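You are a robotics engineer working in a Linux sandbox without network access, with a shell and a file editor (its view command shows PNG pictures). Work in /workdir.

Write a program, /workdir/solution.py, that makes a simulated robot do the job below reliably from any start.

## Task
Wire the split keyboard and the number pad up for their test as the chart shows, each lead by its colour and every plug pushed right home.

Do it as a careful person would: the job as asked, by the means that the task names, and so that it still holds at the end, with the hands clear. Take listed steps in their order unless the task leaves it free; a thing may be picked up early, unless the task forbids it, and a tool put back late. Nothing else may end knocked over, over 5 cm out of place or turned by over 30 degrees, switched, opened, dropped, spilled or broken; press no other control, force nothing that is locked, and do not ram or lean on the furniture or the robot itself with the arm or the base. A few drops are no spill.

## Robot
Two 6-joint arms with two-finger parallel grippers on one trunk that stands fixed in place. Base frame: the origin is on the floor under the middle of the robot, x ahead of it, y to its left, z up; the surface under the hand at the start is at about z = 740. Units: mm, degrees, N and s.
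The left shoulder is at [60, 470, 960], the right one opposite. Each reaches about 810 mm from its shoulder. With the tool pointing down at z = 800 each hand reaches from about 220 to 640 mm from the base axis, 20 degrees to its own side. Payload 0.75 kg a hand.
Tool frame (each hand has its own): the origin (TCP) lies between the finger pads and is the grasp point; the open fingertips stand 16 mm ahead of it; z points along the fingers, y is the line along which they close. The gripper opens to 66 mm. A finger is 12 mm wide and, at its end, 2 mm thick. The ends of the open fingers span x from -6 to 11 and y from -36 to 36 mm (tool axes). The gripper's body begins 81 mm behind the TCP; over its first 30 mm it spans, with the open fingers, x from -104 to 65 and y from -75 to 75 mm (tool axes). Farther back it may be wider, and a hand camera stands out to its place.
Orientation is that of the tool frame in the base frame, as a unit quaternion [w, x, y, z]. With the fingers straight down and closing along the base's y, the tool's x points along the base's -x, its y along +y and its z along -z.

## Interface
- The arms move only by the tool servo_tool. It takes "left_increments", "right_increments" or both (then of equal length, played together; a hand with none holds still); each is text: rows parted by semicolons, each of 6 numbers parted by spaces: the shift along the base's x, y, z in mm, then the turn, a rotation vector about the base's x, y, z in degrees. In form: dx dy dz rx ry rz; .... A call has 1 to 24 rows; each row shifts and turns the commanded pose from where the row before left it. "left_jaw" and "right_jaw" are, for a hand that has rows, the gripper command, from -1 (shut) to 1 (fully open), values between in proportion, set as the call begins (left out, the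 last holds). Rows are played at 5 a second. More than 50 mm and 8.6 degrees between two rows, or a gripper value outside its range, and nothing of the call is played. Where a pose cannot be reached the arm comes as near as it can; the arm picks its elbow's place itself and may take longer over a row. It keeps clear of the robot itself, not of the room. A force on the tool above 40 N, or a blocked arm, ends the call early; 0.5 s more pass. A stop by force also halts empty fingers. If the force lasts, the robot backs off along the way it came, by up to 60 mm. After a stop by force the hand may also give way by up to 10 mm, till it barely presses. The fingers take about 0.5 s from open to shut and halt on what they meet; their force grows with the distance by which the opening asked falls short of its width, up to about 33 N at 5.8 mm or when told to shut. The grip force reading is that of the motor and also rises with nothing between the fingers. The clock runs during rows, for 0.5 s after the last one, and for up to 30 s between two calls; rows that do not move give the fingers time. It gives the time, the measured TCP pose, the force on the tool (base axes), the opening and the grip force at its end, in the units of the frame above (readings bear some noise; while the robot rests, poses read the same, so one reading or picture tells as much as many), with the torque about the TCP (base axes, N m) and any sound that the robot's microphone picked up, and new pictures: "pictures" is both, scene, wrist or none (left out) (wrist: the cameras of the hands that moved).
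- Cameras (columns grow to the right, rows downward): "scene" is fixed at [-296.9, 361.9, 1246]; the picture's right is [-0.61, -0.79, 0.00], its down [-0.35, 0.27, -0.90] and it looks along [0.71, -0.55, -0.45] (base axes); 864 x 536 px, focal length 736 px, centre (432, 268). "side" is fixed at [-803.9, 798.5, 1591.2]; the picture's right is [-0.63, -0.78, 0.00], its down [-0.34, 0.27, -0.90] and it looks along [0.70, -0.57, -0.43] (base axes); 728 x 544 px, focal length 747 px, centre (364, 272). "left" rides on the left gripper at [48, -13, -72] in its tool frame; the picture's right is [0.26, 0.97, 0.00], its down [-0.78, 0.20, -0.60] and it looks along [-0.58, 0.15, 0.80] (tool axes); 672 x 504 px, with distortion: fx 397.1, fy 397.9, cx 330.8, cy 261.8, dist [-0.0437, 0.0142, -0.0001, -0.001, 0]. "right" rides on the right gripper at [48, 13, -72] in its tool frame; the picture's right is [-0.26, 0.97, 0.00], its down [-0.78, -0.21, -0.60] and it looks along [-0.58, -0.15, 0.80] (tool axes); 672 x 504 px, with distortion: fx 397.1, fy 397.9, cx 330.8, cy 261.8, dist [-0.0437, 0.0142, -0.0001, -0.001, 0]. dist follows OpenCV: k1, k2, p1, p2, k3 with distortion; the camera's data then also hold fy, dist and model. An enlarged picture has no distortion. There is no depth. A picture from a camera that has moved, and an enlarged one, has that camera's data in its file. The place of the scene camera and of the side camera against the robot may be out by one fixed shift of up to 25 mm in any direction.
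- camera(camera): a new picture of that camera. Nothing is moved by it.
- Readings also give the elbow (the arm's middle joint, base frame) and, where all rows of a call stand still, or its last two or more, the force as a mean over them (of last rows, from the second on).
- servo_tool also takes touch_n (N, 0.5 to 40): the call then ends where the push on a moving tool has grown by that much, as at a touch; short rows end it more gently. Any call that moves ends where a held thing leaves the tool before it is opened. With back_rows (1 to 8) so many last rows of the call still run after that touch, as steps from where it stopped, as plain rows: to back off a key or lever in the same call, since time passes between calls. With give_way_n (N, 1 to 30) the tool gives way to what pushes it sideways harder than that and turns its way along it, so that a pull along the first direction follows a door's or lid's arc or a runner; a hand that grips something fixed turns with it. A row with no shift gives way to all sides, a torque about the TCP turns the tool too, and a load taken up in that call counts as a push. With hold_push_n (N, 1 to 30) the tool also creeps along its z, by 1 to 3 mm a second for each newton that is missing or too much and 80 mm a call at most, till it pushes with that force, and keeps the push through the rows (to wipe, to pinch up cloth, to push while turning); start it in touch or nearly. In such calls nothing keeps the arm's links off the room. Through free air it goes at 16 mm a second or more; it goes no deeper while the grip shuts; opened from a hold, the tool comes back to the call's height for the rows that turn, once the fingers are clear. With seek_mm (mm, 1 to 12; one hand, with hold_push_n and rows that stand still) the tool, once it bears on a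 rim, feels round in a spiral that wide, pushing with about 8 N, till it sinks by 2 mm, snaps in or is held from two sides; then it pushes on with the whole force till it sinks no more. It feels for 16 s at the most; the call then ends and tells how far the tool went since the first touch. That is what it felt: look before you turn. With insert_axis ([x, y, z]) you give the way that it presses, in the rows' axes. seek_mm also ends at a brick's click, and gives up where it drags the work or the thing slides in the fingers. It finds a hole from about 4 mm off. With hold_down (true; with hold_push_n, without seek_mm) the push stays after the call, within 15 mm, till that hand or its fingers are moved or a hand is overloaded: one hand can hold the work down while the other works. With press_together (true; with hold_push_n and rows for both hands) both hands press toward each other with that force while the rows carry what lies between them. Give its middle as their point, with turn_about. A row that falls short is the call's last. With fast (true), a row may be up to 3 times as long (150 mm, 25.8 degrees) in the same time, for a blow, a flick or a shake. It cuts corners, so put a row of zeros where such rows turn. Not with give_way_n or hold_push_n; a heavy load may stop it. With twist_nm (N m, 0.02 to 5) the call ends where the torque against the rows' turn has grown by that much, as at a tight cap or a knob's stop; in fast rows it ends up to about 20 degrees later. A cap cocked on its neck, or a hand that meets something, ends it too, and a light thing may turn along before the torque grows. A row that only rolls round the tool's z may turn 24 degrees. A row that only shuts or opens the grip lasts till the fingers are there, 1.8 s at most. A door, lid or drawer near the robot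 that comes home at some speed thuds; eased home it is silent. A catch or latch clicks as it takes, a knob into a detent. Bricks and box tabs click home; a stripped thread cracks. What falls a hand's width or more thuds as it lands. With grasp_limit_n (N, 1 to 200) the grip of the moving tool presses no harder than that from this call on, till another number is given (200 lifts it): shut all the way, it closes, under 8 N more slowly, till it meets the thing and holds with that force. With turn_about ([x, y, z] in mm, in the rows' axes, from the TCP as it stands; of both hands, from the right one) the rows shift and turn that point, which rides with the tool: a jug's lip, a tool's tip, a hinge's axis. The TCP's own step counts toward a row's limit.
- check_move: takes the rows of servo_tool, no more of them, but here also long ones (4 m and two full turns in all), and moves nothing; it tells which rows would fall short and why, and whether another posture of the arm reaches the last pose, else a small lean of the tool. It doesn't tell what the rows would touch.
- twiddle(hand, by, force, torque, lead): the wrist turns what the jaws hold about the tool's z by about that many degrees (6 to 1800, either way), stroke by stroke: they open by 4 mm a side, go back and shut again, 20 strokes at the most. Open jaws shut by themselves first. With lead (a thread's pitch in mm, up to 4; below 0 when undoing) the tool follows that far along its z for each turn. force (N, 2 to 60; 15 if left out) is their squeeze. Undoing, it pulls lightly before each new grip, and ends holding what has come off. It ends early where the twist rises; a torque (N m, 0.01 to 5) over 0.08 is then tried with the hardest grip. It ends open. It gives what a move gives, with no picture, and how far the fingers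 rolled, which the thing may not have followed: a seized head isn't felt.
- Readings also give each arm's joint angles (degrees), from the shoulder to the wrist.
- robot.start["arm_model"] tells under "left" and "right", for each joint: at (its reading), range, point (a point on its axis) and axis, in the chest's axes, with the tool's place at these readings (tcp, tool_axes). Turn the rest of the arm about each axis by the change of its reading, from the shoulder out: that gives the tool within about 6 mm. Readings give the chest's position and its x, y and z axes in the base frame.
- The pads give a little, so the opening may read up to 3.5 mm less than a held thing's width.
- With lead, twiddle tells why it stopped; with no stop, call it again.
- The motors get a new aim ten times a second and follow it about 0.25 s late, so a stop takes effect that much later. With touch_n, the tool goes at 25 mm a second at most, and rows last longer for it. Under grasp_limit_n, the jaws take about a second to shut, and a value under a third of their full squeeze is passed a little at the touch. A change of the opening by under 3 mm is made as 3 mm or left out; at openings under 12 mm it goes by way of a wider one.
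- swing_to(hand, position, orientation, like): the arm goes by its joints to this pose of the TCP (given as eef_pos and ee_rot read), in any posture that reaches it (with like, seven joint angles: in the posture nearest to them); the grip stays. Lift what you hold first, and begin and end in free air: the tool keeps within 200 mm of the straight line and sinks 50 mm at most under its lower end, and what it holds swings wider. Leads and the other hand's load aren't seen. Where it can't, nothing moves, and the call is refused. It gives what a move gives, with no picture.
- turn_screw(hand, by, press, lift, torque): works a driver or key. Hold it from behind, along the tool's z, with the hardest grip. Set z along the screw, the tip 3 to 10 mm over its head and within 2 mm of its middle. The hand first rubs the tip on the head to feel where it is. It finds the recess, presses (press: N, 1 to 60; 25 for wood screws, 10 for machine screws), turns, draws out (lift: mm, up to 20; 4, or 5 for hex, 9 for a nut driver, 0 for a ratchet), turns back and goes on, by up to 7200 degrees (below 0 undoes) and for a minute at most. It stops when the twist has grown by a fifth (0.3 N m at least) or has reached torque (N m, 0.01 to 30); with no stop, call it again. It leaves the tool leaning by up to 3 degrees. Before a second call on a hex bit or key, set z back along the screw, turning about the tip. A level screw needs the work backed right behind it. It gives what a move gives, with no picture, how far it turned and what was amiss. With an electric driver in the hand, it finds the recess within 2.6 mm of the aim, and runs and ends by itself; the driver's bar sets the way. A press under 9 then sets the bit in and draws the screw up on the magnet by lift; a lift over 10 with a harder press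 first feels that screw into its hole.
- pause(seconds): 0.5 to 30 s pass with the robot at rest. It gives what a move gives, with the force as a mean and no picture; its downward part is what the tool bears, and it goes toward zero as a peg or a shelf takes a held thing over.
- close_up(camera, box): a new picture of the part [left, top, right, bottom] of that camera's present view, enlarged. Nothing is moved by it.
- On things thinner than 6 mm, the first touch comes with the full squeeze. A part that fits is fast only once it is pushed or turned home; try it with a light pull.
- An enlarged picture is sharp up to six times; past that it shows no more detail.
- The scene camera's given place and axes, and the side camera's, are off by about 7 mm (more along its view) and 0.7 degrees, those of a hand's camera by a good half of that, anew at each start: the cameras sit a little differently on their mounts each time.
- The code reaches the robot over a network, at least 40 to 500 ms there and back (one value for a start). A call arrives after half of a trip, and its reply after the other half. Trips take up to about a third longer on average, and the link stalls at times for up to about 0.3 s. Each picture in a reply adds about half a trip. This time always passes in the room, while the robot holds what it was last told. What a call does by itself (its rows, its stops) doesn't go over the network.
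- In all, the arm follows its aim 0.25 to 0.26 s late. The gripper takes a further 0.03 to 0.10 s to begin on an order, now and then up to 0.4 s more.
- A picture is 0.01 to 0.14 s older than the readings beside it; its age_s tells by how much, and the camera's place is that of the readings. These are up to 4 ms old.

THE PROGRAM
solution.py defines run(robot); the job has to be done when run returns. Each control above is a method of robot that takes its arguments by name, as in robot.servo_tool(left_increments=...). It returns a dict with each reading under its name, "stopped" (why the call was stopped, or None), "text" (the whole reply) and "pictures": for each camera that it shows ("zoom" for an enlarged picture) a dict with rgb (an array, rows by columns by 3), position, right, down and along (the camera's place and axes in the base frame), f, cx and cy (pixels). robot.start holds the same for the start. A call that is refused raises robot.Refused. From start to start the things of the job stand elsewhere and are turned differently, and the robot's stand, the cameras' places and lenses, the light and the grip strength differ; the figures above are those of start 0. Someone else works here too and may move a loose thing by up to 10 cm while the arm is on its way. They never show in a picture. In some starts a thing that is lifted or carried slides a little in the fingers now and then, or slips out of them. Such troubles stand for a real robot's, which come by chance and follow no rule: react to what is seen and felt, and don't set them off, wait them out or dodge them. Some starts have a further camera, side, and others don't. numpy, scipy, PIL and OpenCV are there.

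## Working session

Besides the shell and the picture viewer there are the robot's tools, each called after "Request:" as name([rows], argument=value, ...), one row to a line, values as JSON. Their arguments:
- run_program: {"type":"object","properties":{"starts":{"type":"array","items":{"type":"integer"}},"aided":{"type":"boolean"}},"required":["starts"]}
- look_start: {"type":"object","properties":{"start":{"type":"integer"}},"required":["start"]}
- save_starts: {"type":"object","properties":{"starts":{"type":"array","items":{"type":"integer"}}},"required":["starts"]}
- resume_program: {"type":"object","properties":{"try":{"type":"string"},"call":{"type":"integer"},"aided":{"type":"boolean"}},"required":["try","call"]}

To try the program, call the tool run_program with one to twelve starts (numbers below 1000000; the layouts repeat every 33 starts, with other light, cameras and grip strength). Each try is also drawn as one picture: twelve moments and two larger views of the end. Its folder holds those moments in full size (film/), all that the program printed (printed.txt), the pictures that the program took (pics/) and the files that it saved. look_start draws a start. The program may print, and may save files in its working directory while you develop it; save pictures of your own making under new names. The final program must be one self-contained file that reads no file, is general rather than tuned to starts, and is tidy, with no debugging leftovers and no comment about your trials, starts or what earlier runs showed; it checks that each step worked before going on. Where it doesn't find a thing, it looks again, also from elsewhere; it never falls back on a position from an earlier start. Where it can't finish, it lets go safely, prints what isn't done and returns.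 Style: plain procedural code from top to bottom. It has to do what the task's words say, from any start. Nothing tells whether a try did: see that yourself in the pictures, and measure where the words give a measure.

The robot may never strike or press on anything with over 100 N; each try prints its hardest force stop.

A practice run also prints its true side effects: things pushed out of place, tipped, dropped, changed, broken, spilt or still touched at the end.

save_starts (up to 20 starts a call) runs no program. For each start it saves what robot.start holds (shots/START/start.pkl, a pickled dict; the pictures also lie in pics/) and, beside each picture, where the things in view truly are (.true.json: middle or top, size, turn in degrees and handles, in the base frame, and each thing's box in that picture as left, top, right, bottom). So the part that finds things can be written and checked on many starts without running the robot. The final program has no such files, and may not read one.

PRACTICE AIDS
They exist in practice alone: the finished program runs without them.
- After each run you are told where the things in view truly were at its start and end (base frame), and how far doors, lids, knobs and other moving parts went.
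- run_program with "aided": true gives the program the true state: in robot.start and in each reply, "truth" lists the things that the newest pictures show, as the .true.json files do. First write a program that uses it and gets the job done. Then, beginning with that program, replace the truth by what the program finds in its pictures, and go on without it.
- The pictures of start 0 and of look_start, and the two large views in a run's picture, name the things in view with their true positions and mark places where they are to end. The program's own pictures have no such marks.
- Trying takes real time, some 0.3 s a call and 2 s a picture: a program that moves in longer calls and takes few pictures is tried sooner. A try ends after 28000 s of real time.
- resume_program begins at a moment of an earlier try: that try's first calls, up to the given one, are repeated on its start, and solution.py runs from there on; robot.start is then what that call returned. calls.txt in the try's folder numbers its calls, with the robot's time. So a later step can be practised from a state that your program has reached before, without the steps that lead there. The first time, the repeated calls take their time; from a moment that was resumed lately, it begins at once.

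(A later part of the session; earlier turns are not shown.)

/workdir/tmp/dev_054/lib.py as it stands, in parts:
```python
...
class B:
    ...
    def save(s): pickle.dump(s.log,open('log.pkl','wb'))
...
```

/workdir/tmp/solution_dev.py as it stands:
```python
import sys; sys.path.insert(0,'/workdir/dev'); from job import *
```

Request:
run_program(starts=[397,398,399,401,402,404,405,406,407,408,410,426], aided=false)

```text
start 397: the program ran to its end; ended at 993 s after 731 calls; force stops 0; side effects: none; picture: runs/054_start397/film.png
truly, at the start (base frame, mm): red test lead middle [460.0, 142.0, 743.0]; red small jack plug middle [467.0, 296.0, 745.0], turned -3.0 degrees; red small jack plug middle [455.0, -12.0, 745.0], turned 178.0 degrees; blue test lead middle [285.0, -109.0, 742.0]; blue narrow usb plug middle [295.0, 131.0, 744.0], turned -2.0 degrees; blue wide usb plug middle [275.0, -350.0, 745.0], turned 178.0 degrees; yellow test lead middle [323.0, 27.0, 743.0]; yellow narrow usb plug middle [323.0, 193.0, 744.0], turned 0.0 degrees; yellow wide usb plug middle [322.0, -139.0, 745.0], turned 180.0 degrees; white test lead middle [406.0, -274.0, 743.0]; white large jack plug middle [393.0, -107.0, 747.0], turned 4.0 degrees; white large jack plug middle [421.0, -440.0, 747.0], turned -175.0 degrees; black test lead middle [249.0, -243.0, 743.0]; black power plug middle [250.0, -67.0, 746.0], turned 0.0 degrees; black power plug middle [249.0, -420.0, 746.0], turned 180.0 degrees; left keyboard half middle [522.0, 75.0, 786.0], turned 90.0 degrees
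truly, at the end (base frame, mm): red test lead middle [368.0, 141.0, 767.0]; red small jack plug middle [441.0, 185.0, 778.0], turned -91.0 degrees; red small jack plug middle [459.0, 110.0, 780.0], turned 90.0 degrees; blue test lead middle [343.0, -82.0, 758.0]; blue narrow usb plug middle [455.0, 40.0, 780.0], turned -90.0 degrees; blue wide usb plug middle [455.0, -206.0, 780.0], turned -90.0 degrees; yellow test lead middle [368.0, -120.0, 762.0]; yellow narrow usb plug middle [455.0, -75.0, 780.0], turned -90.0 degrees; yellow wide usb plug middle [455.0, -158.0, 780.0], turned -90.0 degrees; white test lead middle [377.0, -319.0, 769.0]; white large jack plug middle [466.0, -254.0, 780.0], turned -90.0 degrees; white large jack plug middle [466.0, -397.0, 780.0], turned 92.0 degrees; black test lead middle [373.0, -401.0, 767.0]; black power plug middle [456.0, -302.0, 780.0], turned -90.0 degrees; black power plug middle [456.0, -497.0, 780.0], turned -90.0 degrees; right keyboard half middle [505.0, 220.0, 785.0], turned 90.0 degrees

start 398: the program ran to its end; ended at 1376 s after 959 calls; force stops 0; side effects: none; picture: runs/054_start398/film.png
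truly, at the start (base frame, mm): red test lead middle [430.0, 125.0, 743.0]; red small jack plug middle [400.0, 276.0, 745.0], turned 11.0 degrees; red small jack plug middle [461.0, -25.0, 745.0], turned -169.0 degrees; blue test lead middle [354.0, -94.0, 742.0]; blue narrow usb plug middle [405.0, 141.0, 744.0], turned -12.0 degrees; blue wide usb plug middle [302.0, -330.0, 745.0], turned 168.0 degrees; yellow test lead middle [324.0, -1.0, 743.0]; yellow narrow usb plug middle [291.0, 161.0, 744.0], turned 12.0 degrees; yellow wide usb plug middle [359.0, -163.0, 745.0], turned -167.0 degrees; white test lead middle [397.0, -369.0, 743.0]; white large jack plug middle [403.0, -202.0, 747.0], turned -2.0 degrees; white large jack plug middle [394.0, -536.0, 747.0], turned 179.0 degrees; black test lead middle [241.0, -308.0, 743.0]; black power plug middle [241.0, -131.0, 746.0], turned 0.0 degrees; left keyboard half middle [515.0, 75.0, 786.0], turned 95.0 degrees; right keyboard half middle [507.0, 218.0, 786.0], turned 86.0 degrees
truly, at the end (base frame, mm): red test lead middle [382.0, 156.0, 761.0]; red small jack plug middle [459.0, 183.0, 780.0], turned -90.0 degrees; red small jack plug middle [459.0, 112.0, 780.0], turned -90.0 degrees; blue test lead middle [344.0, -73.0, 758.0]; blue narrow usb plug middle [455.0, 43.0, 780.0], turned -91.0 degrees; blue wide usb plug middle [455.0, -206.0, 780.0], turned -90.0 degrees; yellow test lead middle [368.0, -115.0, 764.0]; yellow narrow usb plug middle [455.0, -63.0, 780.0], turned -90.0 degrees; yellow wide usb plug middle [455.0, -158.0, 780.0], turned -90.0 degrees; white test lead middle [376.0, -323.0, 771.0]; white large jack plug middle [466.0, -254.0, 780.0], turned -90.0 degrees; white large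 jack plug middle [466.0, -397.0, 780.0], turned -91.0 degrees; black test lead middle [375.0, -406.0, 763.0]; black power plug middle [456.0, -302.0, 780.0], turned -90.0 degrees; black power plug middle [455.0, -497.0, 779.0], turned -92.0 degrees; right keyboard half middle [523.0, 218.0, 786.0], turned 90.0 degrees

start 399: the program ran to its end; ended at 1215 s after 812 calls; force stops 0; side effects: none; picture: runs/054_start399/film.png
truly, at the start (base frame, mm): red test lead middle [435.0, 42.0, 743.0]; red small jack plug middle [461.0, 194.0, 745.0], turned -9.0 degrees; red small jack plug middle [411.0, -110.0, 745.0], turned 171.0 degrees; blue test lead middle [385.0, -168.0, 743.0]; blue narrow usb plug middle [353.0, 70.0, 744.0], turned 8.0 degrees; blue wide usb plug middle [418.0, -408.0, 745.0], turned -172.0 degrees; yellow test lead middle [297.0, 115.0, 743.0]; yellow narrow usb plug middle [305.0, 280.0, 744.0], turned -3.0 degrees; yellow wide usb plug middle [289.0, -52.0, 745.0], turned 177.0 degrees; white test lead middle [403.0, -386.0, 743.0]; white large jack plug middle [435.0, -222.0, 747.0], turned -11.0 degrees; white large jack plug middle [373.0, -550.0, 747.0], turned 169.0 degrees; black test lead middle [335.0, -283.0, 743.0]; black power plug middle [360.0, -108.0, 746.0], turned -8.0 degrees; black power plug middle [311.0, -459.0, 746.0], turned 172.0 degrees; left keyboard half middle [522.0, 75.0, 786.0], turned 90.0 degrees
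truly, at the end (base frame, mm): red test lead middle [378.0, 156.0, 767.0]; red small jack plug middle [459.0, 180.0, 780.0], turned 91.0 degrees; red small jack plug middle [459.0, 110.0, 780.0], turned -90.0 degrees; blue test lead middle [343.0, -80.0, 758.0]; blue narrow usb plug middle [455.0, 40.0, 780.0], turned -90.0 degrees; blue wide usb plug middle [455.0, -206.0, 780.0], turned -90.0 degrees; yellow test lead middle [368.0, -117.0, 761.0]; yellow narrow usb plug middle [455.0, -68.0, 780.0], turned -90.0 degrees; yellow wide usb plug middle [455.0, -158.0, 779.0], turned -90.0 degrees; white test lead middle [400.0, -312.0, 770.0]; white large jack plug middle [466.0, -254.0, 780.0], turned -90.0 degrees; white large jack plug middle [466.0, -397.0, 780.0], turned 90.0 degrees; black test lead middle [376.0, -392.0, 760.0]; black power plug middle [456.0, -302.0, 780.0], turned -91.0 degrees; black power plug middle [455.0, -496.0, 780.0], turned -92.0 degrees; right keyboard half middle [522.0, 216.0, 786.0], turned 91.0 degrees

start 401: the program ran to its end; ended at 855 s after 693 calls; force stops 0; side effects: none; picture: runs/054_start401/film.png
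truly, at the start (base frame, mm): red test lead middle [347.0, 118.0, 743.0]; red small jack plug middle [375.0, 269.0, 745.0], turned -10.0 degrees; red small jack plug middle [320.0, -34.0, 745.0], turned 170.0 degrees; blue test lead middle [238.0, 62.0, 742.0]; blue narrow usb plug middle [256.0, 302.0, 744.0], turned 0.0 degrees; blue wide usb plug middle [219.0, -179.0, 745.0], turned 176.0 degrees; yellow test lead middle [251.0, 69.0, 744.0]; yellow narrow usb plug middle [226.0, 233.0, 744.0], turned 4.0 degrees; yellow wide usb plug middle [279.0, -95.0, 745.0], turned -174.0 degrees; white test lead middle [349.0, -334.0, 743.0]; white large jack plug middle [334.0, -168.0, 747.0], turned 5.0 degrees; white large jack plug middle [366.0, -500.0, 747.0], turned -175.0 degrees; black test lead middle [270.0, -366.0, 743.0]; black power plug middle [288.0, -190.0, 746.0], turned -6.0 degrees; black power plug middle [254.0, -542.0, 746.0], turned 174.0 degrees; left keyboard half middle [468.0, 85.0, 786.0], turned 90.0 degrees
truly, at the end (base frame, mm): red test lead middle [325.0, 151.0, 769.0]; red small jack plug middle [409.0, 185.0, 780.0], turned -90.0 degrees; red small jack plug middle [409.0, 120.0, 780.0], turned 90.0 degrees; blue test lead middle [294.0, -78.0, 758.0]; blue narrow usb plug middle [405.0, 50.0, 780.0], turned -90.0 degrees; blue wide usb plug middle [405.0, -206.0, 780.0], turned -90.0 degrees; yellow wide usb plug middle [405.0, -158.0, 780.0], turned -90.0 degrees; white test lead middle [328.0, -320.0, 767.0]; white large jack plug middle [416.0, -254.0, 780.0], turned -90.0 degrees; white large jack plug middle [416.0, -397.0, 780.0], turned -89.0 degrees; black test lead middle [325.0, -404.0, 764.0]; black power plug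 middle [406.0, -302.0, 780.0], turned -90.0 degrees; black power plug middle [405.0, -497.0, 780.0], turned -90.0 degrees; right keyboard half middle [473.0, 220.0, 786.0], turned 90.0 degrees; left keyboard half middle [473.0, 85.0, 786.0], turned 90.0 degrees

start 402: the program ran to its end; ended at 1337 s after 941 calls; force stops 0; side effects: none; picture: runs/054_start402/film.png
truly, at the start (base frame, mm): red test lead middle [492.0, 69.0, 743.0]; red small jack plug middle [487.0, 222.0, 745.0], turned 2.0 degrees; red small jack plug middle [498.0, -85.0, 745.0], turned -178.0 degrees; blue test lead middle [323.0, -60.0, 742.0]; blue narrow usb plug middle [298.0, 179.0, 744.0], turned 6.0 degrees; blue wide usb plug middle [348.0, -300.0, 745.0], turned -174.0 degrees; yellow test lead middle [412.0, 114.0, 743.0]; yellow narrow usb plug middle [402.0, 279.0, 744.0], turned 3.0 degrees; yellow wide usb plug middle [421.0, -53.0, 745.0], turned -177.0 degrees; white test lead middle [455.0, -310.0, 745.0]; white large jack plug middle [430.0, -146.0, 747.0], turned -1.0 degrees; white large jack plug middle [468.0, -475.0, 747.0], turned 171.0 degrees; black test lead middle [420.0, -374.0, 743.0]; black power plug middle [481.0, -208.0, 746.0], turned -20.0 degrees; black power plug middle [377.0, -544.0, 746.0], turned 169.0 degrees; left keyboard half middle [555.0, 73.0, 786.0], turned 95.0 degrees
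truly, at the end (base frame, mm): red test lead middle [420.0, 158.0, 765.0]; red small jack plug middle [491.0, 187.0, 778.0], turned 90.0 degrees; red small jack plug middle [509.0, 109.0, 780.0], turned -90.0 degrees; blue test lead middle [393.0, -84.0, 758.0]; blue narrow usb plug middle [505.0, 40.0, 780.0], turned -90.0 degrees; blue wide usb plug middle [505.0, -206.0, 780.0], turned -90.0 degrees; yellow test lead middle [418.0, -116.0, 763.0]; yellow narrow usb plug middle [505.0, -72.0, 780.0], turned -90.0 degrees; yellow wide usb plug middle [505.0, -158.0, 780.0], turned -90.0 degrees; white test lead middle [448.0, -300.0, 771.0]; white large jack plug middle [516.0, -254.0, 780.0], turned -90.0 degrees; white large jack plug middle [516.0, -397.0, 780.0], turned -90.0 degrees; black test lead middle [426.0, -405.0, 761.0]; black power plug middle [506.0, -302.0, 780.0], turned -90.0 degrees; black power plug middle [506.0, -497.0, 780.0], turned -90.0 degrees; right keyboard half middle [554.0, 222.0, 785.0], turned 91.0 degrees

start 404: the program ran to its end; ended at 1101 s after 678 calls; force stops 0; side effects: none; picture: runs/054_start404/film.png
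truly, at the start (base frame, mm): red test lead middle [413.0, 113.0, 743.0]; red small jack plug middle [443.0, 264.0, 745.0], turned -11.0 degrees; red small jack plug middle [384.0, -38.0, 745.0], turned 169.0 degrees; blue test lead middle [299.0, -108.0, 742.0]; blue narrow usb plug middle [258.0, 125.0, 744.0], turned 20.0 degrees; blue wide usb plug middle [307.0, -349.0, 745.0], turned 180.0 degrees; yellow test lead middle [325.0, 55.0, 743.0]; yellow narrow usb plug middle [281.0, 215.0, 744.0], turned 16.0 degrees; yellow wide usb plug middle [368.0, -106.0, 745.0], turned -165.0 degrees; white test lead middle [409.0, -270.0, 743.0]; white large jack plug middle [426.0, -104.0, 747.0], turned -6.0 degrees; white large jack plug middle [394.0, -436.0, 747.0], turned 174.0 degrees; black test lead middle [322.0, -374.0, 743.0]; black power plug middle [322.0, -197.0, 746.0], turned 0.0 degrees; black power plug middle [323.0, -551.0, 746.0], turned -180.0 degrees; left keyboard half middle [506.0, 69.0, 786.0], turned 88.0 degrees
truly, at the end (base frame, mm): red test lead middle [402.0, 157.0, 762.0]; red small jack plug middle [459.0, 185.0, 780.0], turned -90.0 degrees; red small jack plug middle [459.0, 104.0, 780.0], turned 89.0 degrees; blue test lead middle [342.0, -83.0, 758.0]; blue narrow usb plug middle [455.0, 34.0, 780.0], turned -90.0 degrees; blue wide usb plug middle [455.0, -206.0, 780.0], turned -90.0 degrees; yellow test lead middle [368.0, -115.0, 764.0]; yellow narrow usb plug middle [455.0, -65.0, 780.0], turned -91.0 degrees; yellow wide usb plug middle [455.0, -158.0, 780.0], turned -90.0 degrees; white test lead middle [402.0, -312.0, 768.0]; white large jack plug middle [466.0, -254.0, 780.0], turned -90.0 degrees; white large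 jack plug middle [466.0, -397.0, 780.0], turned 91.0 degrees; black test lead middle [374.0, -400.0, 765.0]; black power plug middle [456.0, -302.0, 780.0], turned -90.0 degrees; black power plug middle [456.0, -497.0, 780.0], turned -91.0 degrees; right keyboard half middle [523.0, 220.0, 786.0], turned 90.0 degrees

start 405: the program ran to its end; ended at 1100 s after 712 calls; force stops 0; side effects: none; picture: runs/054_start405/film.png
truly, at the start (base frame, mm): red test lead middle [466.0, 127.0, 743.0]; red small jack plug middle [460.0, 281.0, 745.0], turned 2.0 degrees; red small jack plug middle [474.0, -27.0, 745.0], turned -177.0 degrees; blue test lead middle [356.0, -58.0, 742.0]; blue narrow usb plug middle [352.0, 183.0, 744.0], turned 1.0 degrees; blue wide usb plug middle [359.0, -299.0, 745.0], turned -179.0 degrees; yellow test lead middle [389.0, 107.0, 743.0]; yellow narrow usb plug middle [370.0, 271.0, 744.0], turned 6.0 degrees; yellow wide usb plug middle [408.0, -58.0, 745.0], turned -174.0 degrees; white test lead middle [421.0, -272.0, 743.0]; white large jack plug middle [475.0, -114.0, 747.0], turned -19.0 degrees; white large jack plug middle [368.0, -430.0, 747.0], turned 161.0 degrees; black test lead middle [466.0, -418.0, 743.0]; black power plug middle [457.0, -241.0, 746.0], turned 3.0 degrees; black power plug middle [477.0, -594.0, 746.0], turned -177.0 degrees; left keyboard half middle [611.0, 75.0, 786.0], turned 90.0 degrees
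truly, at the end (base frame, mm): red test lead middle [502.0, 174.0, 762.0]; red small jack plug middle [559.0, 200.0, 780.0], turned -89.0 degrees; red small jack plug middle [559.0, 110.0, 780.0], turned 90.0 degrees; blue test lead middle [443.0, -83.0, 759.0]; blue narrow usb plug middle [555.0, 40.0, 780.0], turned -90.0 degrees; blue wide usb plug middle [555.0, -206.0, 780.0], turned -90.0 degrees; yellow test lead middle [468.0, -116.0, 763.0]; yellow narrow usb plug middle [555.0, -67.0, 780.0], turned -90.0 degrees; yellow wide usb plug middle [555.0, -158.0, 780.0], turned -90.0 degrees; white test lead middle [477.0, -330.0, 768.0]; white large jack plug middle [566.0, -254.0, 780.0], turned -90.0 degrees; white large jack plug middle [566.0, -397.0, 780.0], turned -90.0 degrees; black test lead middle [474.0, -403.0, 765.0]; black power plug middle [556.0, -302.0, 780.0], turned -90.0 degrees; black power plug middle [556.0, -497.0, 780.0], turned -90.0 degrees; right keyboard half middle [623.0, 235.0, 786.0], turned 90.0 degrees

start 406: the program ran to its end; ended at 1264 s after 698 calls; force stops 2, the hardest at 52 N; side effects: none; picture: runs/054_start406/film.png
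truly, at the start (base frame, mm): red test lead middle [487.0, 119.0, 743.0]; red small jack plug middle [487.0, 273.0, 745.0], turned 0.0 degrees; red small jack plug middle [489.0, -35.0, 745.0], turned -180.0 degrees; blue test lead middle [359.0, 54.0, 742.0]; blue narrow usb plug middle [316.0, 290.0, 744.0], turned 10.0 degrees; blue wide usb plug middle [403.0, -184.0, 745.0], turned -170.0 degrees; yellow test lead middle [384.0, 127.0, 743.0]; yellow narrow usb plug middle [377.0, 292.0, 744.0], turned 2.0 degrees; yellow wide usb plug middle [390.0, -40.0, 745.0], turned -178.0 degrees; white test lead middle [473.0, -388.0, 743.0]; white large jack plug middle [477.0, -221.0, 747.0], turned -1.0 degrees; white large jack plug middle [471.0, -555.0, 747.0], turned 179.0 degrees; black test lead middle [317.0, -320.0, 743.0]; black power plug middle [337.0, -144.0, 746.0], turned -6.0 degrees; black power plug middle [298.0, -495.0, 746.0], turned 174.0 degrees; left keyboard half middle [546.0, 75.0, 785.0], turned 85.0 degrees
truly, at the end (base frame, mm): red test lead middle [418.0, 156.0, 769.0]; red small jack plug middle [509.0, 185.0, 780.0], turned -88.0 degrees; red small jack plug middle [491.0, 111.0, 778.0], turned 92.0 degrees; blue test lead middle [384.0, -83.0, 757.0]; blue narrow usb plug middle [487.0, 41.0, 777.0], turned -90.0 degrees; blue wide usb plug middle [505.0, -206.0, 780.0], turned -90.0 degrees; yellow test lead middle [410.0, -118.0, 761.0]; yellow narrow usb plug middle [487.0, -62.0, 778.0], turned -90.0 degrees; yellow wide usb plug middle [505.0, -158.0, 780.0], turned -90.0 degrees; white test lead middle [436.0, -313.0, 760.0]; white large jack plug middle [516.0, -254.0, 780.0], turned -90.0 degrees; white large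 jack plug middle [516.0, -397.0, 780.0], turned -90.0 degrees; black test lead middle [423.0, -402.0, 765.0]; black power plug middle [506.0, -302.0, 780.0], turned -90.0 degrees; black power plug middle [505.0, -497.0, 780.0], turned -91.0 degrees; right keyboard half middle [573.0, 220.0, 786.0], turned 90.0 degrees

start 407: the program ran to its end; ended at 970 s after 649 calls; force stops 0; side effects: none; picture: runs/054_start407/film.png
truly, at the start (base frame, mm): red test lead middle [477.0, 30.0, 743.0]; red small jack plug middle [508.0, 181.0, 745.0], turned -11.0 degrees; red small jack plug middle [447.0, -121.0, 745.0], turned 169.0 degrees; blue test lead middle [402.0, -5.0, 742.0]; blue narrow usb plug middle [467.0, 226.0, 744.0], turned -15.0 degrees; blue wide usb plug middle [341.0, -237.0, 745.0], turned 173.0 degrees; yellow test lead middle [345.0, 31.0, 743.0]; yellow narrow usb plug middle [315.0, 193.0, 744.0], turned 11.0 degrees; yellow wide usb plug middle [376.0, -133.0, 745.0], turned -168.0 degrees; white test lead middle [454.0, -399.0, 743.0]; white large jack plug middle [463.0, -233.0, 747.0], turned -3.0 degrees; white large jack plug middle [448.0, -566.0, 747.0], turned 177.0 degrees; black test lead middle [366.0, -437.0, 743.0]; black power plug middle [388.0, -262.0, 746.0], turned -7.0 degrees; black power plug middle [345.0, -613.0, 746.0], turned 173.0 degrees; left keyboard half middle [572.0, 25.0, 786.0], turned 90.0 degrees
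truly, at the end (base frame, mm): red test lead middle [424.0, 98.0, 770.0]; red small jack plug middle [509.0, 135.0, 780.0], turned -90.0 degrees; red small jack plug middle [509.0, 60.0, 780.0], turned 92.0 degrees; blue test lead middle [393.0, -130.0, 758.0]; blue narrow usb plug middle [505.0, -10.0, 779.0], turned -90.0 degrees; blue wide usb plug middle [505.0, -256.0, 780.0], turned -90.0 degrees; yellow test lead middle [418.0, -168.0, 762.0]; yellow narrow usb plug middle [505.0, -121.0, 780.0], turned -90.0 degrees; yellow wide usb plug middle [505.0, -208.0, 780.0], turned -90.0 degrees; white test lead middle [432.0, -369.0, 760.0]; white large jack plug middle [516.0, -304.0, 780.0], turned -90.0 degrees; white large jack plug middle [516.0, -447.0, 780.0], turned -90.0 degrees; black test lead middle [424.0, -453.0, 766.0]; black power plug middle [506.0, -352.0, 780.0], turned -90.0 degrees; black power plug middle [506.0, -547.0, 780.0], turned -90.0 degrees; right keyboard half middle [573.0, 170.0, 786.0], turned 90.0 degrees

start 408: the program ran to its end; ended at 1109 s after 727 calls; force stops 0; side effects: none; picture: runs/054_start408/film.png
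truly, at the start (base frame, mm): red test lead middle [411.0, 101.0, 744.0]; red small jack plug middle [392.0, 254.0, 745.0], turned 4.0 degrees; red small jack plug middle [429.0, -52.0, 745.0], turned -176.0 degrees; blue test lead middle [295.0, -89.0, 742.0]; blue narrow usb plug middle [302.0, 151.0, 744.0], turned -2.0 degrees; blue wide usb plug middle [288.0, -331.0, 745.0], turned 178.0 degrees; yellow test lead middle [397.0, 104.0, 743.0]; yellow narrow usb plug middle [455.0, 259.0, 744.0], turned -21.0 degrees; yellow wide usb plug middle [338.0, -52.0, 745.0], turned 159.0 degrees; white test lead middle [420.0, -388.0, 743.0]; white large jack plug middle [397.0, -223.0, 747.0], turned 8.0 degrees; white large jack plug middle [446.0, -553.0, 747.0], turned -172.0 degrees; black test lead middle [392.0, -304.0, 743.0]; black power plug middle [365.0, -130.0, 746.0], turned 9.0 degrees; black power plug middle [420.0, -479.0, 746.0], turned -171.0 degrees; left keyboard half middle [500.0, 77.0, 785.0], turned 86.0 degrees
truly, at the end (base frame, mm): red test lead middle [359.0, 157.0, 766.0]; red small jack plug middle [441.0, 194.0, 778.0], turned 95.0 degrees; red small jack plug middle [441.0, 112.0, 778.0], turned 95.0 degrees; blue test lead middle [335.0, -82.0, 757.0]; blue narrow usb plug middle [437.0, 43.0, 778.0], turned -91.0 degrees; blue wide usb plug middle [455.0, -206.0, 780.0], turned -90.0 degrees; yellow test lead middle [368.0, -111.0, 762.0]; yellow narrow usb plug middle [455.0, -65.0, 780.0], turned -90.0 degrees; yellow wide usb plug middle [455.0, -158.0, 780.0], turned -90.0 degrees; white test lead middle [399.0, -319.0, 766.0]; white large jack plug middle [466.0, -254.0, 780.0], turned -90.0 degrees; white large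 jack plug middle [466.0, -397.0, 780.0], turned 90.0 degrees; black test lead middle [374.0, -398.0, 765.0]; black power plug middle [456.0, -302.0, 780.0], turned -90.0 degrees; black power plug middle [456.0, -497.0, 780.0], turned -90.0 degrees; right keyboard half middle [505.0, 228.0, 785.0], turned 90.0 degrees

start 410: the program ran to its end; ended at 1007 s after 734 calls; force stops 0; side effects: none; picture: runs/054_start410/film.png
truly, at the start (base frame, mm): red test lead middle [413.0, 147.0, 743.0]; red small jack plug middle [428.0, 300.0, 745.0], turned -5.0 degrees; red small jack plug middle [400.0, -7.0, 745.0], turned 175.0 degrees; blue test lead middle [246.0, -19.0, 742.0]; blue narrow usb plug middle [250.0, 222.0, 744.0], turned -1.0 degrees; blue wide usb plug middle [242.0, -260.0, 745.0], turned 179.0 degrees; yellow test lead middle [356.0, -2.0, 743.0]; yellow narrow usb plug middle [363.0, 163.0, 744.0], turned -2.0 degrees; yellow wide usb plug middle [349.0, -169.0, 745.0], turned 178.0 degrees; white test lead middle [416.0, -262.0, 743.0]; white large jack plug middle [416.0, -95.0, 747.0], turned 1.0 degrees; white large jack plug middle [422.0, -428.0, 747.0], turned -178.0 degrees; black test lead middle [411.0, -406.0, 748.0]; black power plug middle [462.0, -241.0, 746.0], turned -7.0 degrees; black power plug middle [365.0, -574.0, 746.0], turned 177.0 degrees; left keyboard half middle [511.0, 73.0, 786.0], turned 94.0 degrees
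truly, at the end (base frame, mm): red test lead middle [377.0, 152.0, 766.0]; red small jack plug middle [459.0, 185.0, 780.0], turned -90.0 degrees; red small jack plug middle [459.0, 109.0, 780.0], turned 90.0 degrees; blue test lead middle [342.0, -83.0, 759.0]; blue narrow usb plug middle [455.0, 39.0, 780.0], turned -90.0 degrees; blue wide usb plug middle [455.0, -206.0, 780.0], turned -90.0 degrees; yellow test lead middle [369.0, -114.0, 762.0]; yellow narrow usb plug middle [455.0, -65.0, 780.0], turned -90.0 degrees; yellow wide usb plug middle [456.0, -158.0, 780.0], turned -90.0 degrees; white test lead middle [379.0, -323.0, 763.0]; white large jack plug middle [466.0, -254.0, 780.0], turned -90.0 degrees; white large jack plug middle [466.0, -397.0, 780.0], turned -90.0 degrees; black test lead middle [373.0, -396.0, 770.0]; black power plug middle [456.0, -302.0, 780.0], turned 91.0 degrees; black power plug middle [456.0, -497.0, 780.0], turned 89.0 degrees; right keyboard half middle [523.0, 220.0, 786.0], turned 90.0 degrees

start 426: the program ran to its end; ended at 1048 s after 709 calls; force stops 0; side effects: none; picture: runs/054_start426/film.png
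truly, at the start (base frame, mm): red test lead middle [361.0, 13.0, 743.0]; red small jack plug middle [405.0, 160.0, 745.0], turned -17.0 degrees; red small jack plug middle [318.0, -135.0, 745.0], turned 164.0 degrees; blue test lead middle [216.0, 21.0, 742.0]; blue narrow usb plug middle [230.0, 261.0, 744.0], turned -3.0 degrees; blue wide usb plug middle [203.0, -220.0, 745.0], turned 177.0 degrees; yellow test lead middle [275.0, 119.0, 743.0]; yellow narrow usb plug middle [267.0, 284.0, 744.0], turned 3.0 degrees; yellow wide usb plug middle [283.0, -47.0, 745.0], turned -177.0 degrees; white test lead middle [364.0, -386.0, 743.0]; white large jack plug middle [326.0, -223.0, 747.0], turned 13.0 degrees; white large jack plug middle [403.0, -548.0, 747.0], turned -167.0 degrees; black test lead middle [249.0, -294.0, 743.0]; black power plug middle [240.0, -117.0, 746.0], turned 3.0 degrees; black power plug middle [259.0, -470.0, 746.0], turned -177.0 degrees; left keyboard half middle [453.0, 74.0, 786.0], turned 84.0 degrees
truly, at the end (base frame, mm): red test lead middle [318.0, 148.0, 765.0]; red small jack plug middle [391.0, 192.0, 778.0], turned -90.0 degrees; red small jack plug middle [409.0, 108.0, 780.0], turned 90.0 degrees; blue test lead middle [293.0, -90.0, 758.0]; blue narrow usb plug middle [405.0, 38.0, 780.0], turned -90.0 degrees; blue wide usb plug middle [405.0, -206.0, 780.0], turned -90.0 degrees; yellow test lead middle [318.0, -115.0, 764.0]; yellow narrow usb plug middle [405.0, -65.0, 780.0], turned -90.0 degrees; yellow wide usb plug middle [405.0, -158.0, 780.0], turned -90.0 degrees; white test lead middle [332.0, -317.0, 760.0]; white large jack plug middle [416.0, -254.0, 780.0], turned -90.0 degrees; white large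 jack plug middle [416.0, -397.0, 780.0], turned -91.0 degrees; black test lead middle [323.0, -400.0, 767.0]; black power plug middle [406.0, -302.0, 780.0], turned -90.0 degrees; black power plug middle [406.0, -497.0, 780.0], turned -90.0 degrees; right keyboard half middle [455.0, 227.0, 785.0], turned 90.0 degrees
```

```bash
cd /workdir; for d in runs/054_*; do echo -n "$(basename $d):$(wc -c < $d/printed.txt) "; done; echo; ls runs/054_start401/pics | grep png | tail -24 | tr '\n' ' '
```

```text
054_start397:0 054_start398:0 054_start399:0 054_start401:0 054_start402:0 054_start404:0 054_start405:0 054_start406:0 054_start407:0 054_start408:0 054_start410:0 054_start426:0 
694_zoom.png 695_left.png 712_zoom.png 713_left.png 716_zoom.png 717_right.png 719_zoom.png 720_right.png 722_zoom.png 723_right.png 725_zoom.png 726_right.png 728_zoom.png 729_right.png 731_zoom.png 732_right.png 734_zoom.png 735_right.png 738_zoom.png 739_left.png 741_zoom.png 742_left.png 744_zoom.png 745_left.png 
```

View /workdir/runs/054_start401/film.png

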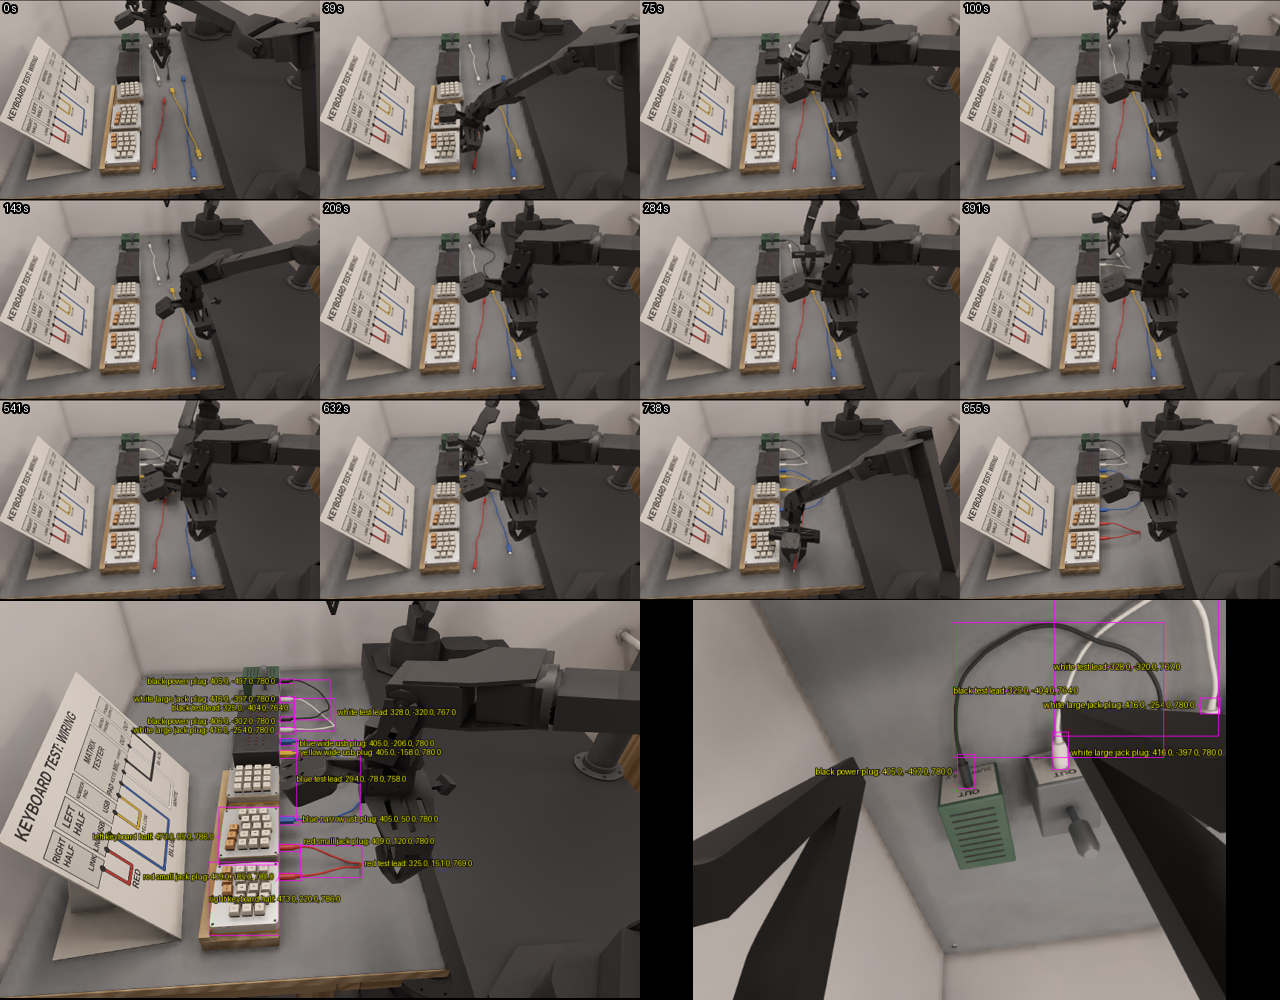

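```bash
cd /workdir; python - <<'E'
from PIL import Image, ImageDraw
names='728_zoom 731_zoom 734_zoom 738_zoom'.split()
W,H=560,420
m=Image.new('RGB',(2*W,2*H))
for i,n in enumerate(names):
    im=Image.open(f'runs/054_start401/pics/{n}.png').convert('RGB').rotate(180).resize((W,H))
    ImageDraw.Draw(im).text((5,5),n,fill=(255,255,0))
    m.paste(im,(i%2*W,i//2*H))
m.save('tmp/m.png')
E
```

```text
(no output)
```

View /workdir/tmp/m.png

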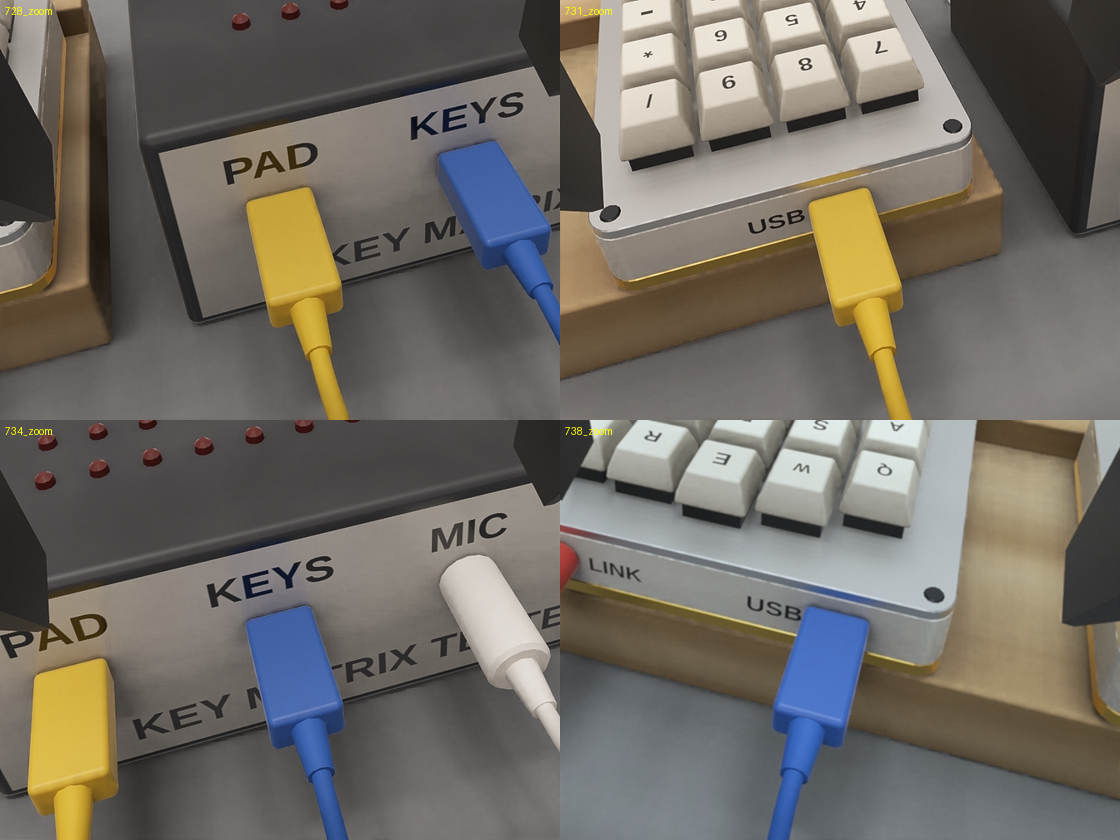

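```bash
cd /workdir; awk '{print $4}' runs/054_start406/calls.txt | sort | uniq -c; awk 'NF>4' runs/054_start406/calls.txt | head; ls runs/054_start406/film; cat dev/hooks.py | head -75; cat dev/lib.py
```

```text
    105 camera
    112 close_up
    481 servo_tool
00_0s.png
01_46s.png
02_81s.png
03_131s.png
04_211s.png
05_295s.png
06_454s.png
07_599s.png
08_745s.png
09_918s.png
10_1074s.png
11_1264s.png
"""Development hooks: logging, picture keeping, checkpoints."""
import sys, os, time, pickle, cv2, numpy as np
np.set_printoptions(precision=2, suppress=True, linewidth=200)
D = {'calls': 0, 'views': 0, 'out': None, 't0': time.time(), 'truth': {}, 'moves': []}
def say(*a):
    if D['out'] is None: D['out'] = open('out.txt', 'w', buffering=1)
    print(*[('%.2f' % x if isinstance(x, (float, np.floating)) else x) for x in a], file=D['out'])
def six(T, ref=None):
    from scipy.spatial.transform import Rotation
    if ref is not None: T = np.linalg.inv(ref) @ T
    return np.r_[T[:3, 3], np.degrees(Rotation.from_matrix(T[:3, :3]).as_rotvec())]
def trace_move(arm, reply, options, rows):
    extra = [l for l in reply['text'].split('\n') if not l.startswith(('time', 'left_', 'right_', 'chest', 'left joints', 'right joints'))]
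    extra = [l[:330] for l in extra if not l.startswith('stops so far')]; opt = {k: v for k, v in options.items() if 'increments' not in k and 'jaw' not in k}
    say('    #%d %s' % (D['calls'], arm['side'][0]), rows, 'at', arm['pose'][:3, 3], 'aim', arm['aim'][:3, 3] - arm['pose'][:3, 3], 'F', np.round(arm['force']), 'w', arm['width'], opt or '', *extra, 't%.0f/%.0f' % (reply['time'], time.time() - D['t0']))
    D['moves'].append((D['calls'], arm['side'], arm['pose'], arm['aim'], arm['joints'], arm['force']))
def trace_view(arm, view):
    os.makedirs('v', exist_ok=True)
    n = view['n'] = D['calls']
    cv2.imwrite('v/%04d.png' % n, view['rgb'][:, :, ::-1].astype(np.uint8), [cv2.IMWRITE_PNG_COMPRESSION, 1])
    meta = {k: v for k, v in view.items() if k not in ('rgb', 'soft', 'grey', 'clear')}
    meta.update(side=arm['side'], width=arm['width'], joints=arm['joints'], truth=D.get('last truth'))
    pickle.dump(meta, open('v/%04d.pkl' % n, 'wb'))
def jot(view, tag, **data):
    with open('marks.pkl', 'ab') as f: pickle.dump((view.get('n'), tag, data), f)
class Spy:
    def __init__(s, robot): s.robot = robot; s.start = robot.start; s.Refused = robot.Refused
    def __getattr__(s, name):
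        if name.startswith('__'): raise AttributeError(name)
        f = getattr(s.robot, name)
        def call(**k):
            D['calls'] += 1
            r = f(**k)
            if r.get('truth'): D['last truth'] = r['truth']
            return r
        return call
    def __reduce__(s): return (int, (0,))
def checkpoint(name, state):
    pickle.dump((state, D['calls']), open('cp_%04d_%s.pkl' % (D['calls'], name.replace(' ', '_')), 'wb'))
    say('CHECKPOINT', D['calls'], name)
def restore(robot):
    """If this is a resumed try, the checkpoint whose readings match."""
    import glob
    if robot.start['time'] < 1: return None
    want = open('/workdir/tmp/resume.txt').read().split()
    start = os.getcwd().split('_start')[-1]
    path = [p for p in want if '_start%s/' % start in p][0]
    state, D['calls'] = pickle.load(open(path, 'rb'))
    for arm in state['arms'].values(): arm['robot'] = robot
    for arm in state['arms'].values(): arm.setdefault('popped', False); arm.setdefault('least bend', np.radians(8) + max(0, arm['offsets'][4]))
    say('RESUMED', path)
    return state
def true(name):
    t = [x for x in (D.get('last truth') or []) if all(w in x['name'] for w in name.split())]
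    return 'T' + ' '.join('%s/%s/%s' % (np.round(x.get('centre', x.get('top')), 1).tolist(), x.get('yaw'), x.get('tilt', '')) for x in t[:2]) if t else ''
def forced_roll(socket):
    path = '/workdir/tmp/roll%s.txt' % os.getcwd().split('_start')[-1]
    if not os.path.exists(path) or socket['kind'] != 'wide usb': return False
    D['rolls'] = D.get('rolls', 0) + 1
    return D['rolls'] <= int(open(path).read() or 0)
def wanted(order):
    only = open('/workdir/tmp/only.txt').read().split()
    return [s for s in order if not only or any(w in s['device'] or w == s['colour'] for w in only)]

def trace_go(arm, before, joints, change, push, free, reply):
    import motion
    aim = motion.joints_for(arm, arm['aim'], arm['joints'])[0]
    with open('moves.pkl', 'ab') as f:
        pickle.dump(dict(n=D['calls'], side=arm['side'], before=before, want=joints, change=change, got=arm['joints'], aim=aim, push=push, free=free,
                         stopped=reply['stopped'], sag=arm['drift'], offsets=arm['offsets'], slack=arm['slack'], pose=arm['pose'], force=arm['force'], width=arm['width'],
                         torque=reply[arm['side'] + '_ft_torque']), f)
import numpy as np, time, pickle, cv2
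from kin import *
np.set_printoptions(precision=2,suppress=True,linewidth=200)
DOWN=np.diag([-1.,1,-1])
def hand(p,yaw=0,tilt=0,roll=0):
    return T_(rv([0,0,np.radians(yaw)])@rv([np.radians(roll),0,0])@rv([0,-np.radians(tilt),0])@DOWN,p)
class B:
    def __init__(s,robot,start0=None):
        s.robot=robot; s.r=robot.start; s.log=[('start',robot.start)]
        S=start0 or robot.start
        s.arm={h:arm(S,h) for h in ('left','right')}
        s.cmd={h:pose(robot.start,h) for h in ('left','right')}
        s.truth={}
        s.note(robot.start)
    def note(s,r):
        for t in r.get('truth') or []:
            s.truth[(t['name'],)+tuple(t['centre'])]=t
    def play(s,h,Ts,still=0,jaw=None,tag='',**kw):
        rows=[];T0=s.cmd[h]
        for T in Ts:
            d=dpose(T,T0); d[3:]=np.degrees(d[3:]); rows.append(' '.join('%.4f'%v for v in d)); T0=T
        rows+=['0 0 0 0 0 0']*still
        a={h+'_increments':';'.join(rows)}
        if jaw is not None: a[h+'_jaw']=jaw
        t=time.time()
        r=s.robot.servo_tool(**a,**kw); s.cmd[h]=T0; s.r=r; s.note(r)
        r['cmd']=T0; r['hand']=h
        e=dpose(pose(r,h),T0); e[3:]=np.degrees(e[3:])
        extra=[l for l in r['text'].split('\n') if not l.startswith(('time','left_','right_','chest','left joints','right joints'))]
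        print(tag,h,T0[:3,3],'err',e,'F',r.get(h+'_mean force',r[h+'_force']),'w',r[h+'_width'],r['stopped'] or '','t',r['time'],'real %.1f'%(time.time()-t),*extra,flush=True)
        s.log.append((tag,r))
        return r
    def go(s,h,T,step=40,still=0,**kw):
        T0=s.cmd[h]; d=dpose(T,T0)
        n=int(max(1,np.ceil(np.linalg.norm(d[:3])/step),np.ceil(np.degrees(np.linalg.norm(d[3:]))/8)))
        Ts=[T_(rv(d[3:]*k/n)@T0[:3,:3],T0[:3,3]+d[:3]*k/n) for k in range(1,n+1)]
        while len(Ts)+still>24:
            s.play(h,Ts[:20]); Ts=Ts[20:]
        return s.play(h,Ts,still=still,**kw)
    def look(s,h,tag=''):
        r=s.robot.camera(camera=h); s.note(r); r['hand']=h; s.log.append((tag,r)); return r['pictures'][h]
    def zoom(s,h,c,z,tag=''):
        w,hh=672/z,504/z
        x=min(max(c[0]-w/2,0),672-w); y=min(max(c[1]-hh/2,0),504-hh)
        r=s.robot.close_up(camera=h,box=[int(x),int(y),int(x+w),int(y+hh)]); s.note(r); r['hand']=h; s.log.append((tag,r)); return r['pictures']['zoom']
    def save(s): pickle.dump(s.log,open('log.pkl','wb'))
def camT(p): 
    return T_(Rot.from_matrix(np.array([p['right'],p['down'],p['along']]).T).as_matrix(),p['position'])
def Kof(p): return np.array([[p['f'],0,p['cx']],[0,p.get('fy',p['f']),p['cy']],[0,0,1.]])
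def proj(p,X,C=None):
    C=camT(p) if C is None else C
    Xc=(np.atleast_2d(X)-C[:3,3])@C[:3,:3]
    return cv2.projectPoints(Xc.astype(float),np.zeros(3),np.zeros(3),Kof(p),np.array(p.get('dist',np.zeros(5)),float))[0][:,0]
def camera_in_tool(S,h): return np.linalg.inv(pose(S,h))@camT(S['pictures'][h])
import builtins,sys
def quiet():
    f=open('out.txt','w',buffering=1); sys.stdout=f
```

```bash
cd /workdir; grep -H "passed its limit" runs/0{36,39,40,41,42,48,51,53}_*/out.txt | sed -E 's/runs\///; s/\/out.txt: +/ /; s/stopped in row ([0-9]+) \((left|right) hand\): the force on the tool passed its limit at ([0-9]+) N.*/row \1 STOP \3/' | awk '{print $NF, $0}' | sort -rn | cut -c1-150 | awk 'NR<=12'; grep -h "passed its limit" runs/0{36,39,40,41,42,48,51,53}_*/out.txt | grep -oE "limit at [0-9]+ N" | sort | uniq -c
```

```text
44 048_start281 #264 r 5 at [ 457.58 -490.62  794.05] aim [ 0.42 -2.08  0.55] F [-5.  1.  7.] w 10.40  row 5 STOP 44
44 039_start187 #292 r 4 at [ 346.32 -369.71  760.34] aim [  0.78 -12.39   0.86] F [5. 1. 5.] w 0.00  row 4 STOP 44
43 041_start225 #128 r 7 at [ 275.27 -537.88  758.74] aim [-3.27  4.98 -2.04] F [-0.  2.  7.] w 25.70  row 7 STOP 43
40 053_start339 #614 l 7 at [556.22 212.44 796.5 ] aim [-3.92 -7.74 -2.3 ] F [ 0. -1. -2.] w 9.80  row 7 STOP 40
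40 051_start308 #539 r 4 at [ 510.72 -253.16  800.73] aim [-0.72 -3.64 -1.63] F [3. 1. 3.] w 14.80  row 4 STOP 40
40 051_start308 #515 r 3 at [ 509.82 -253.26  800.49] aim [-0.72 -3.64 -1.59] F [3. 1. 3.] w 14.80  row 3 STOP 40
40 051_start299 #799 l 3 at [445.38  98.88 792.9 ] aim [3.92 3.12 1.2 ] F [-2. -0.  3.] w 9.50  row 3 STOP 40
40 051_start299 #795 l 6 at [444.51  98.69 793.53] aim [3.89 3.11 1.17] F [-1.  1.  1.] w 9.50  row 6 STOP 40
40 051_start299 #694 l 8 at [444.2   24.05 796.88] aim [4.7  3.05 1.82] F [-2.  1.  0.] w 13.70  row 8 STOP 40
40 048_start281 #265 r 9 at [ 457.59 -490.45  794.13] aim [ 0.61 -2.15  0.67] F [-5.  0.  6.] w 10.40  row 9 STOP 40
40 048_start269 #355 r 2 at [ 402.64 -397.39  790.75] aim [-1.14  0.79 -0.75] F [0. 0. 6.] w 13.50  row 2 STOP 40
40 042_start247 #484 r 5 at [445.13 -59.82 789.99] aim [5.67 1.52 3.41] F [2. 4. 1.] w 13.90  row 5 STOP 40
     23 limit at 40 N
      1 limit at 43 N
      2 limit at 44 N
```

```bash
cd /workdir; cp tmp/solution_dev.py solution.py
```

```text
(no output)
```

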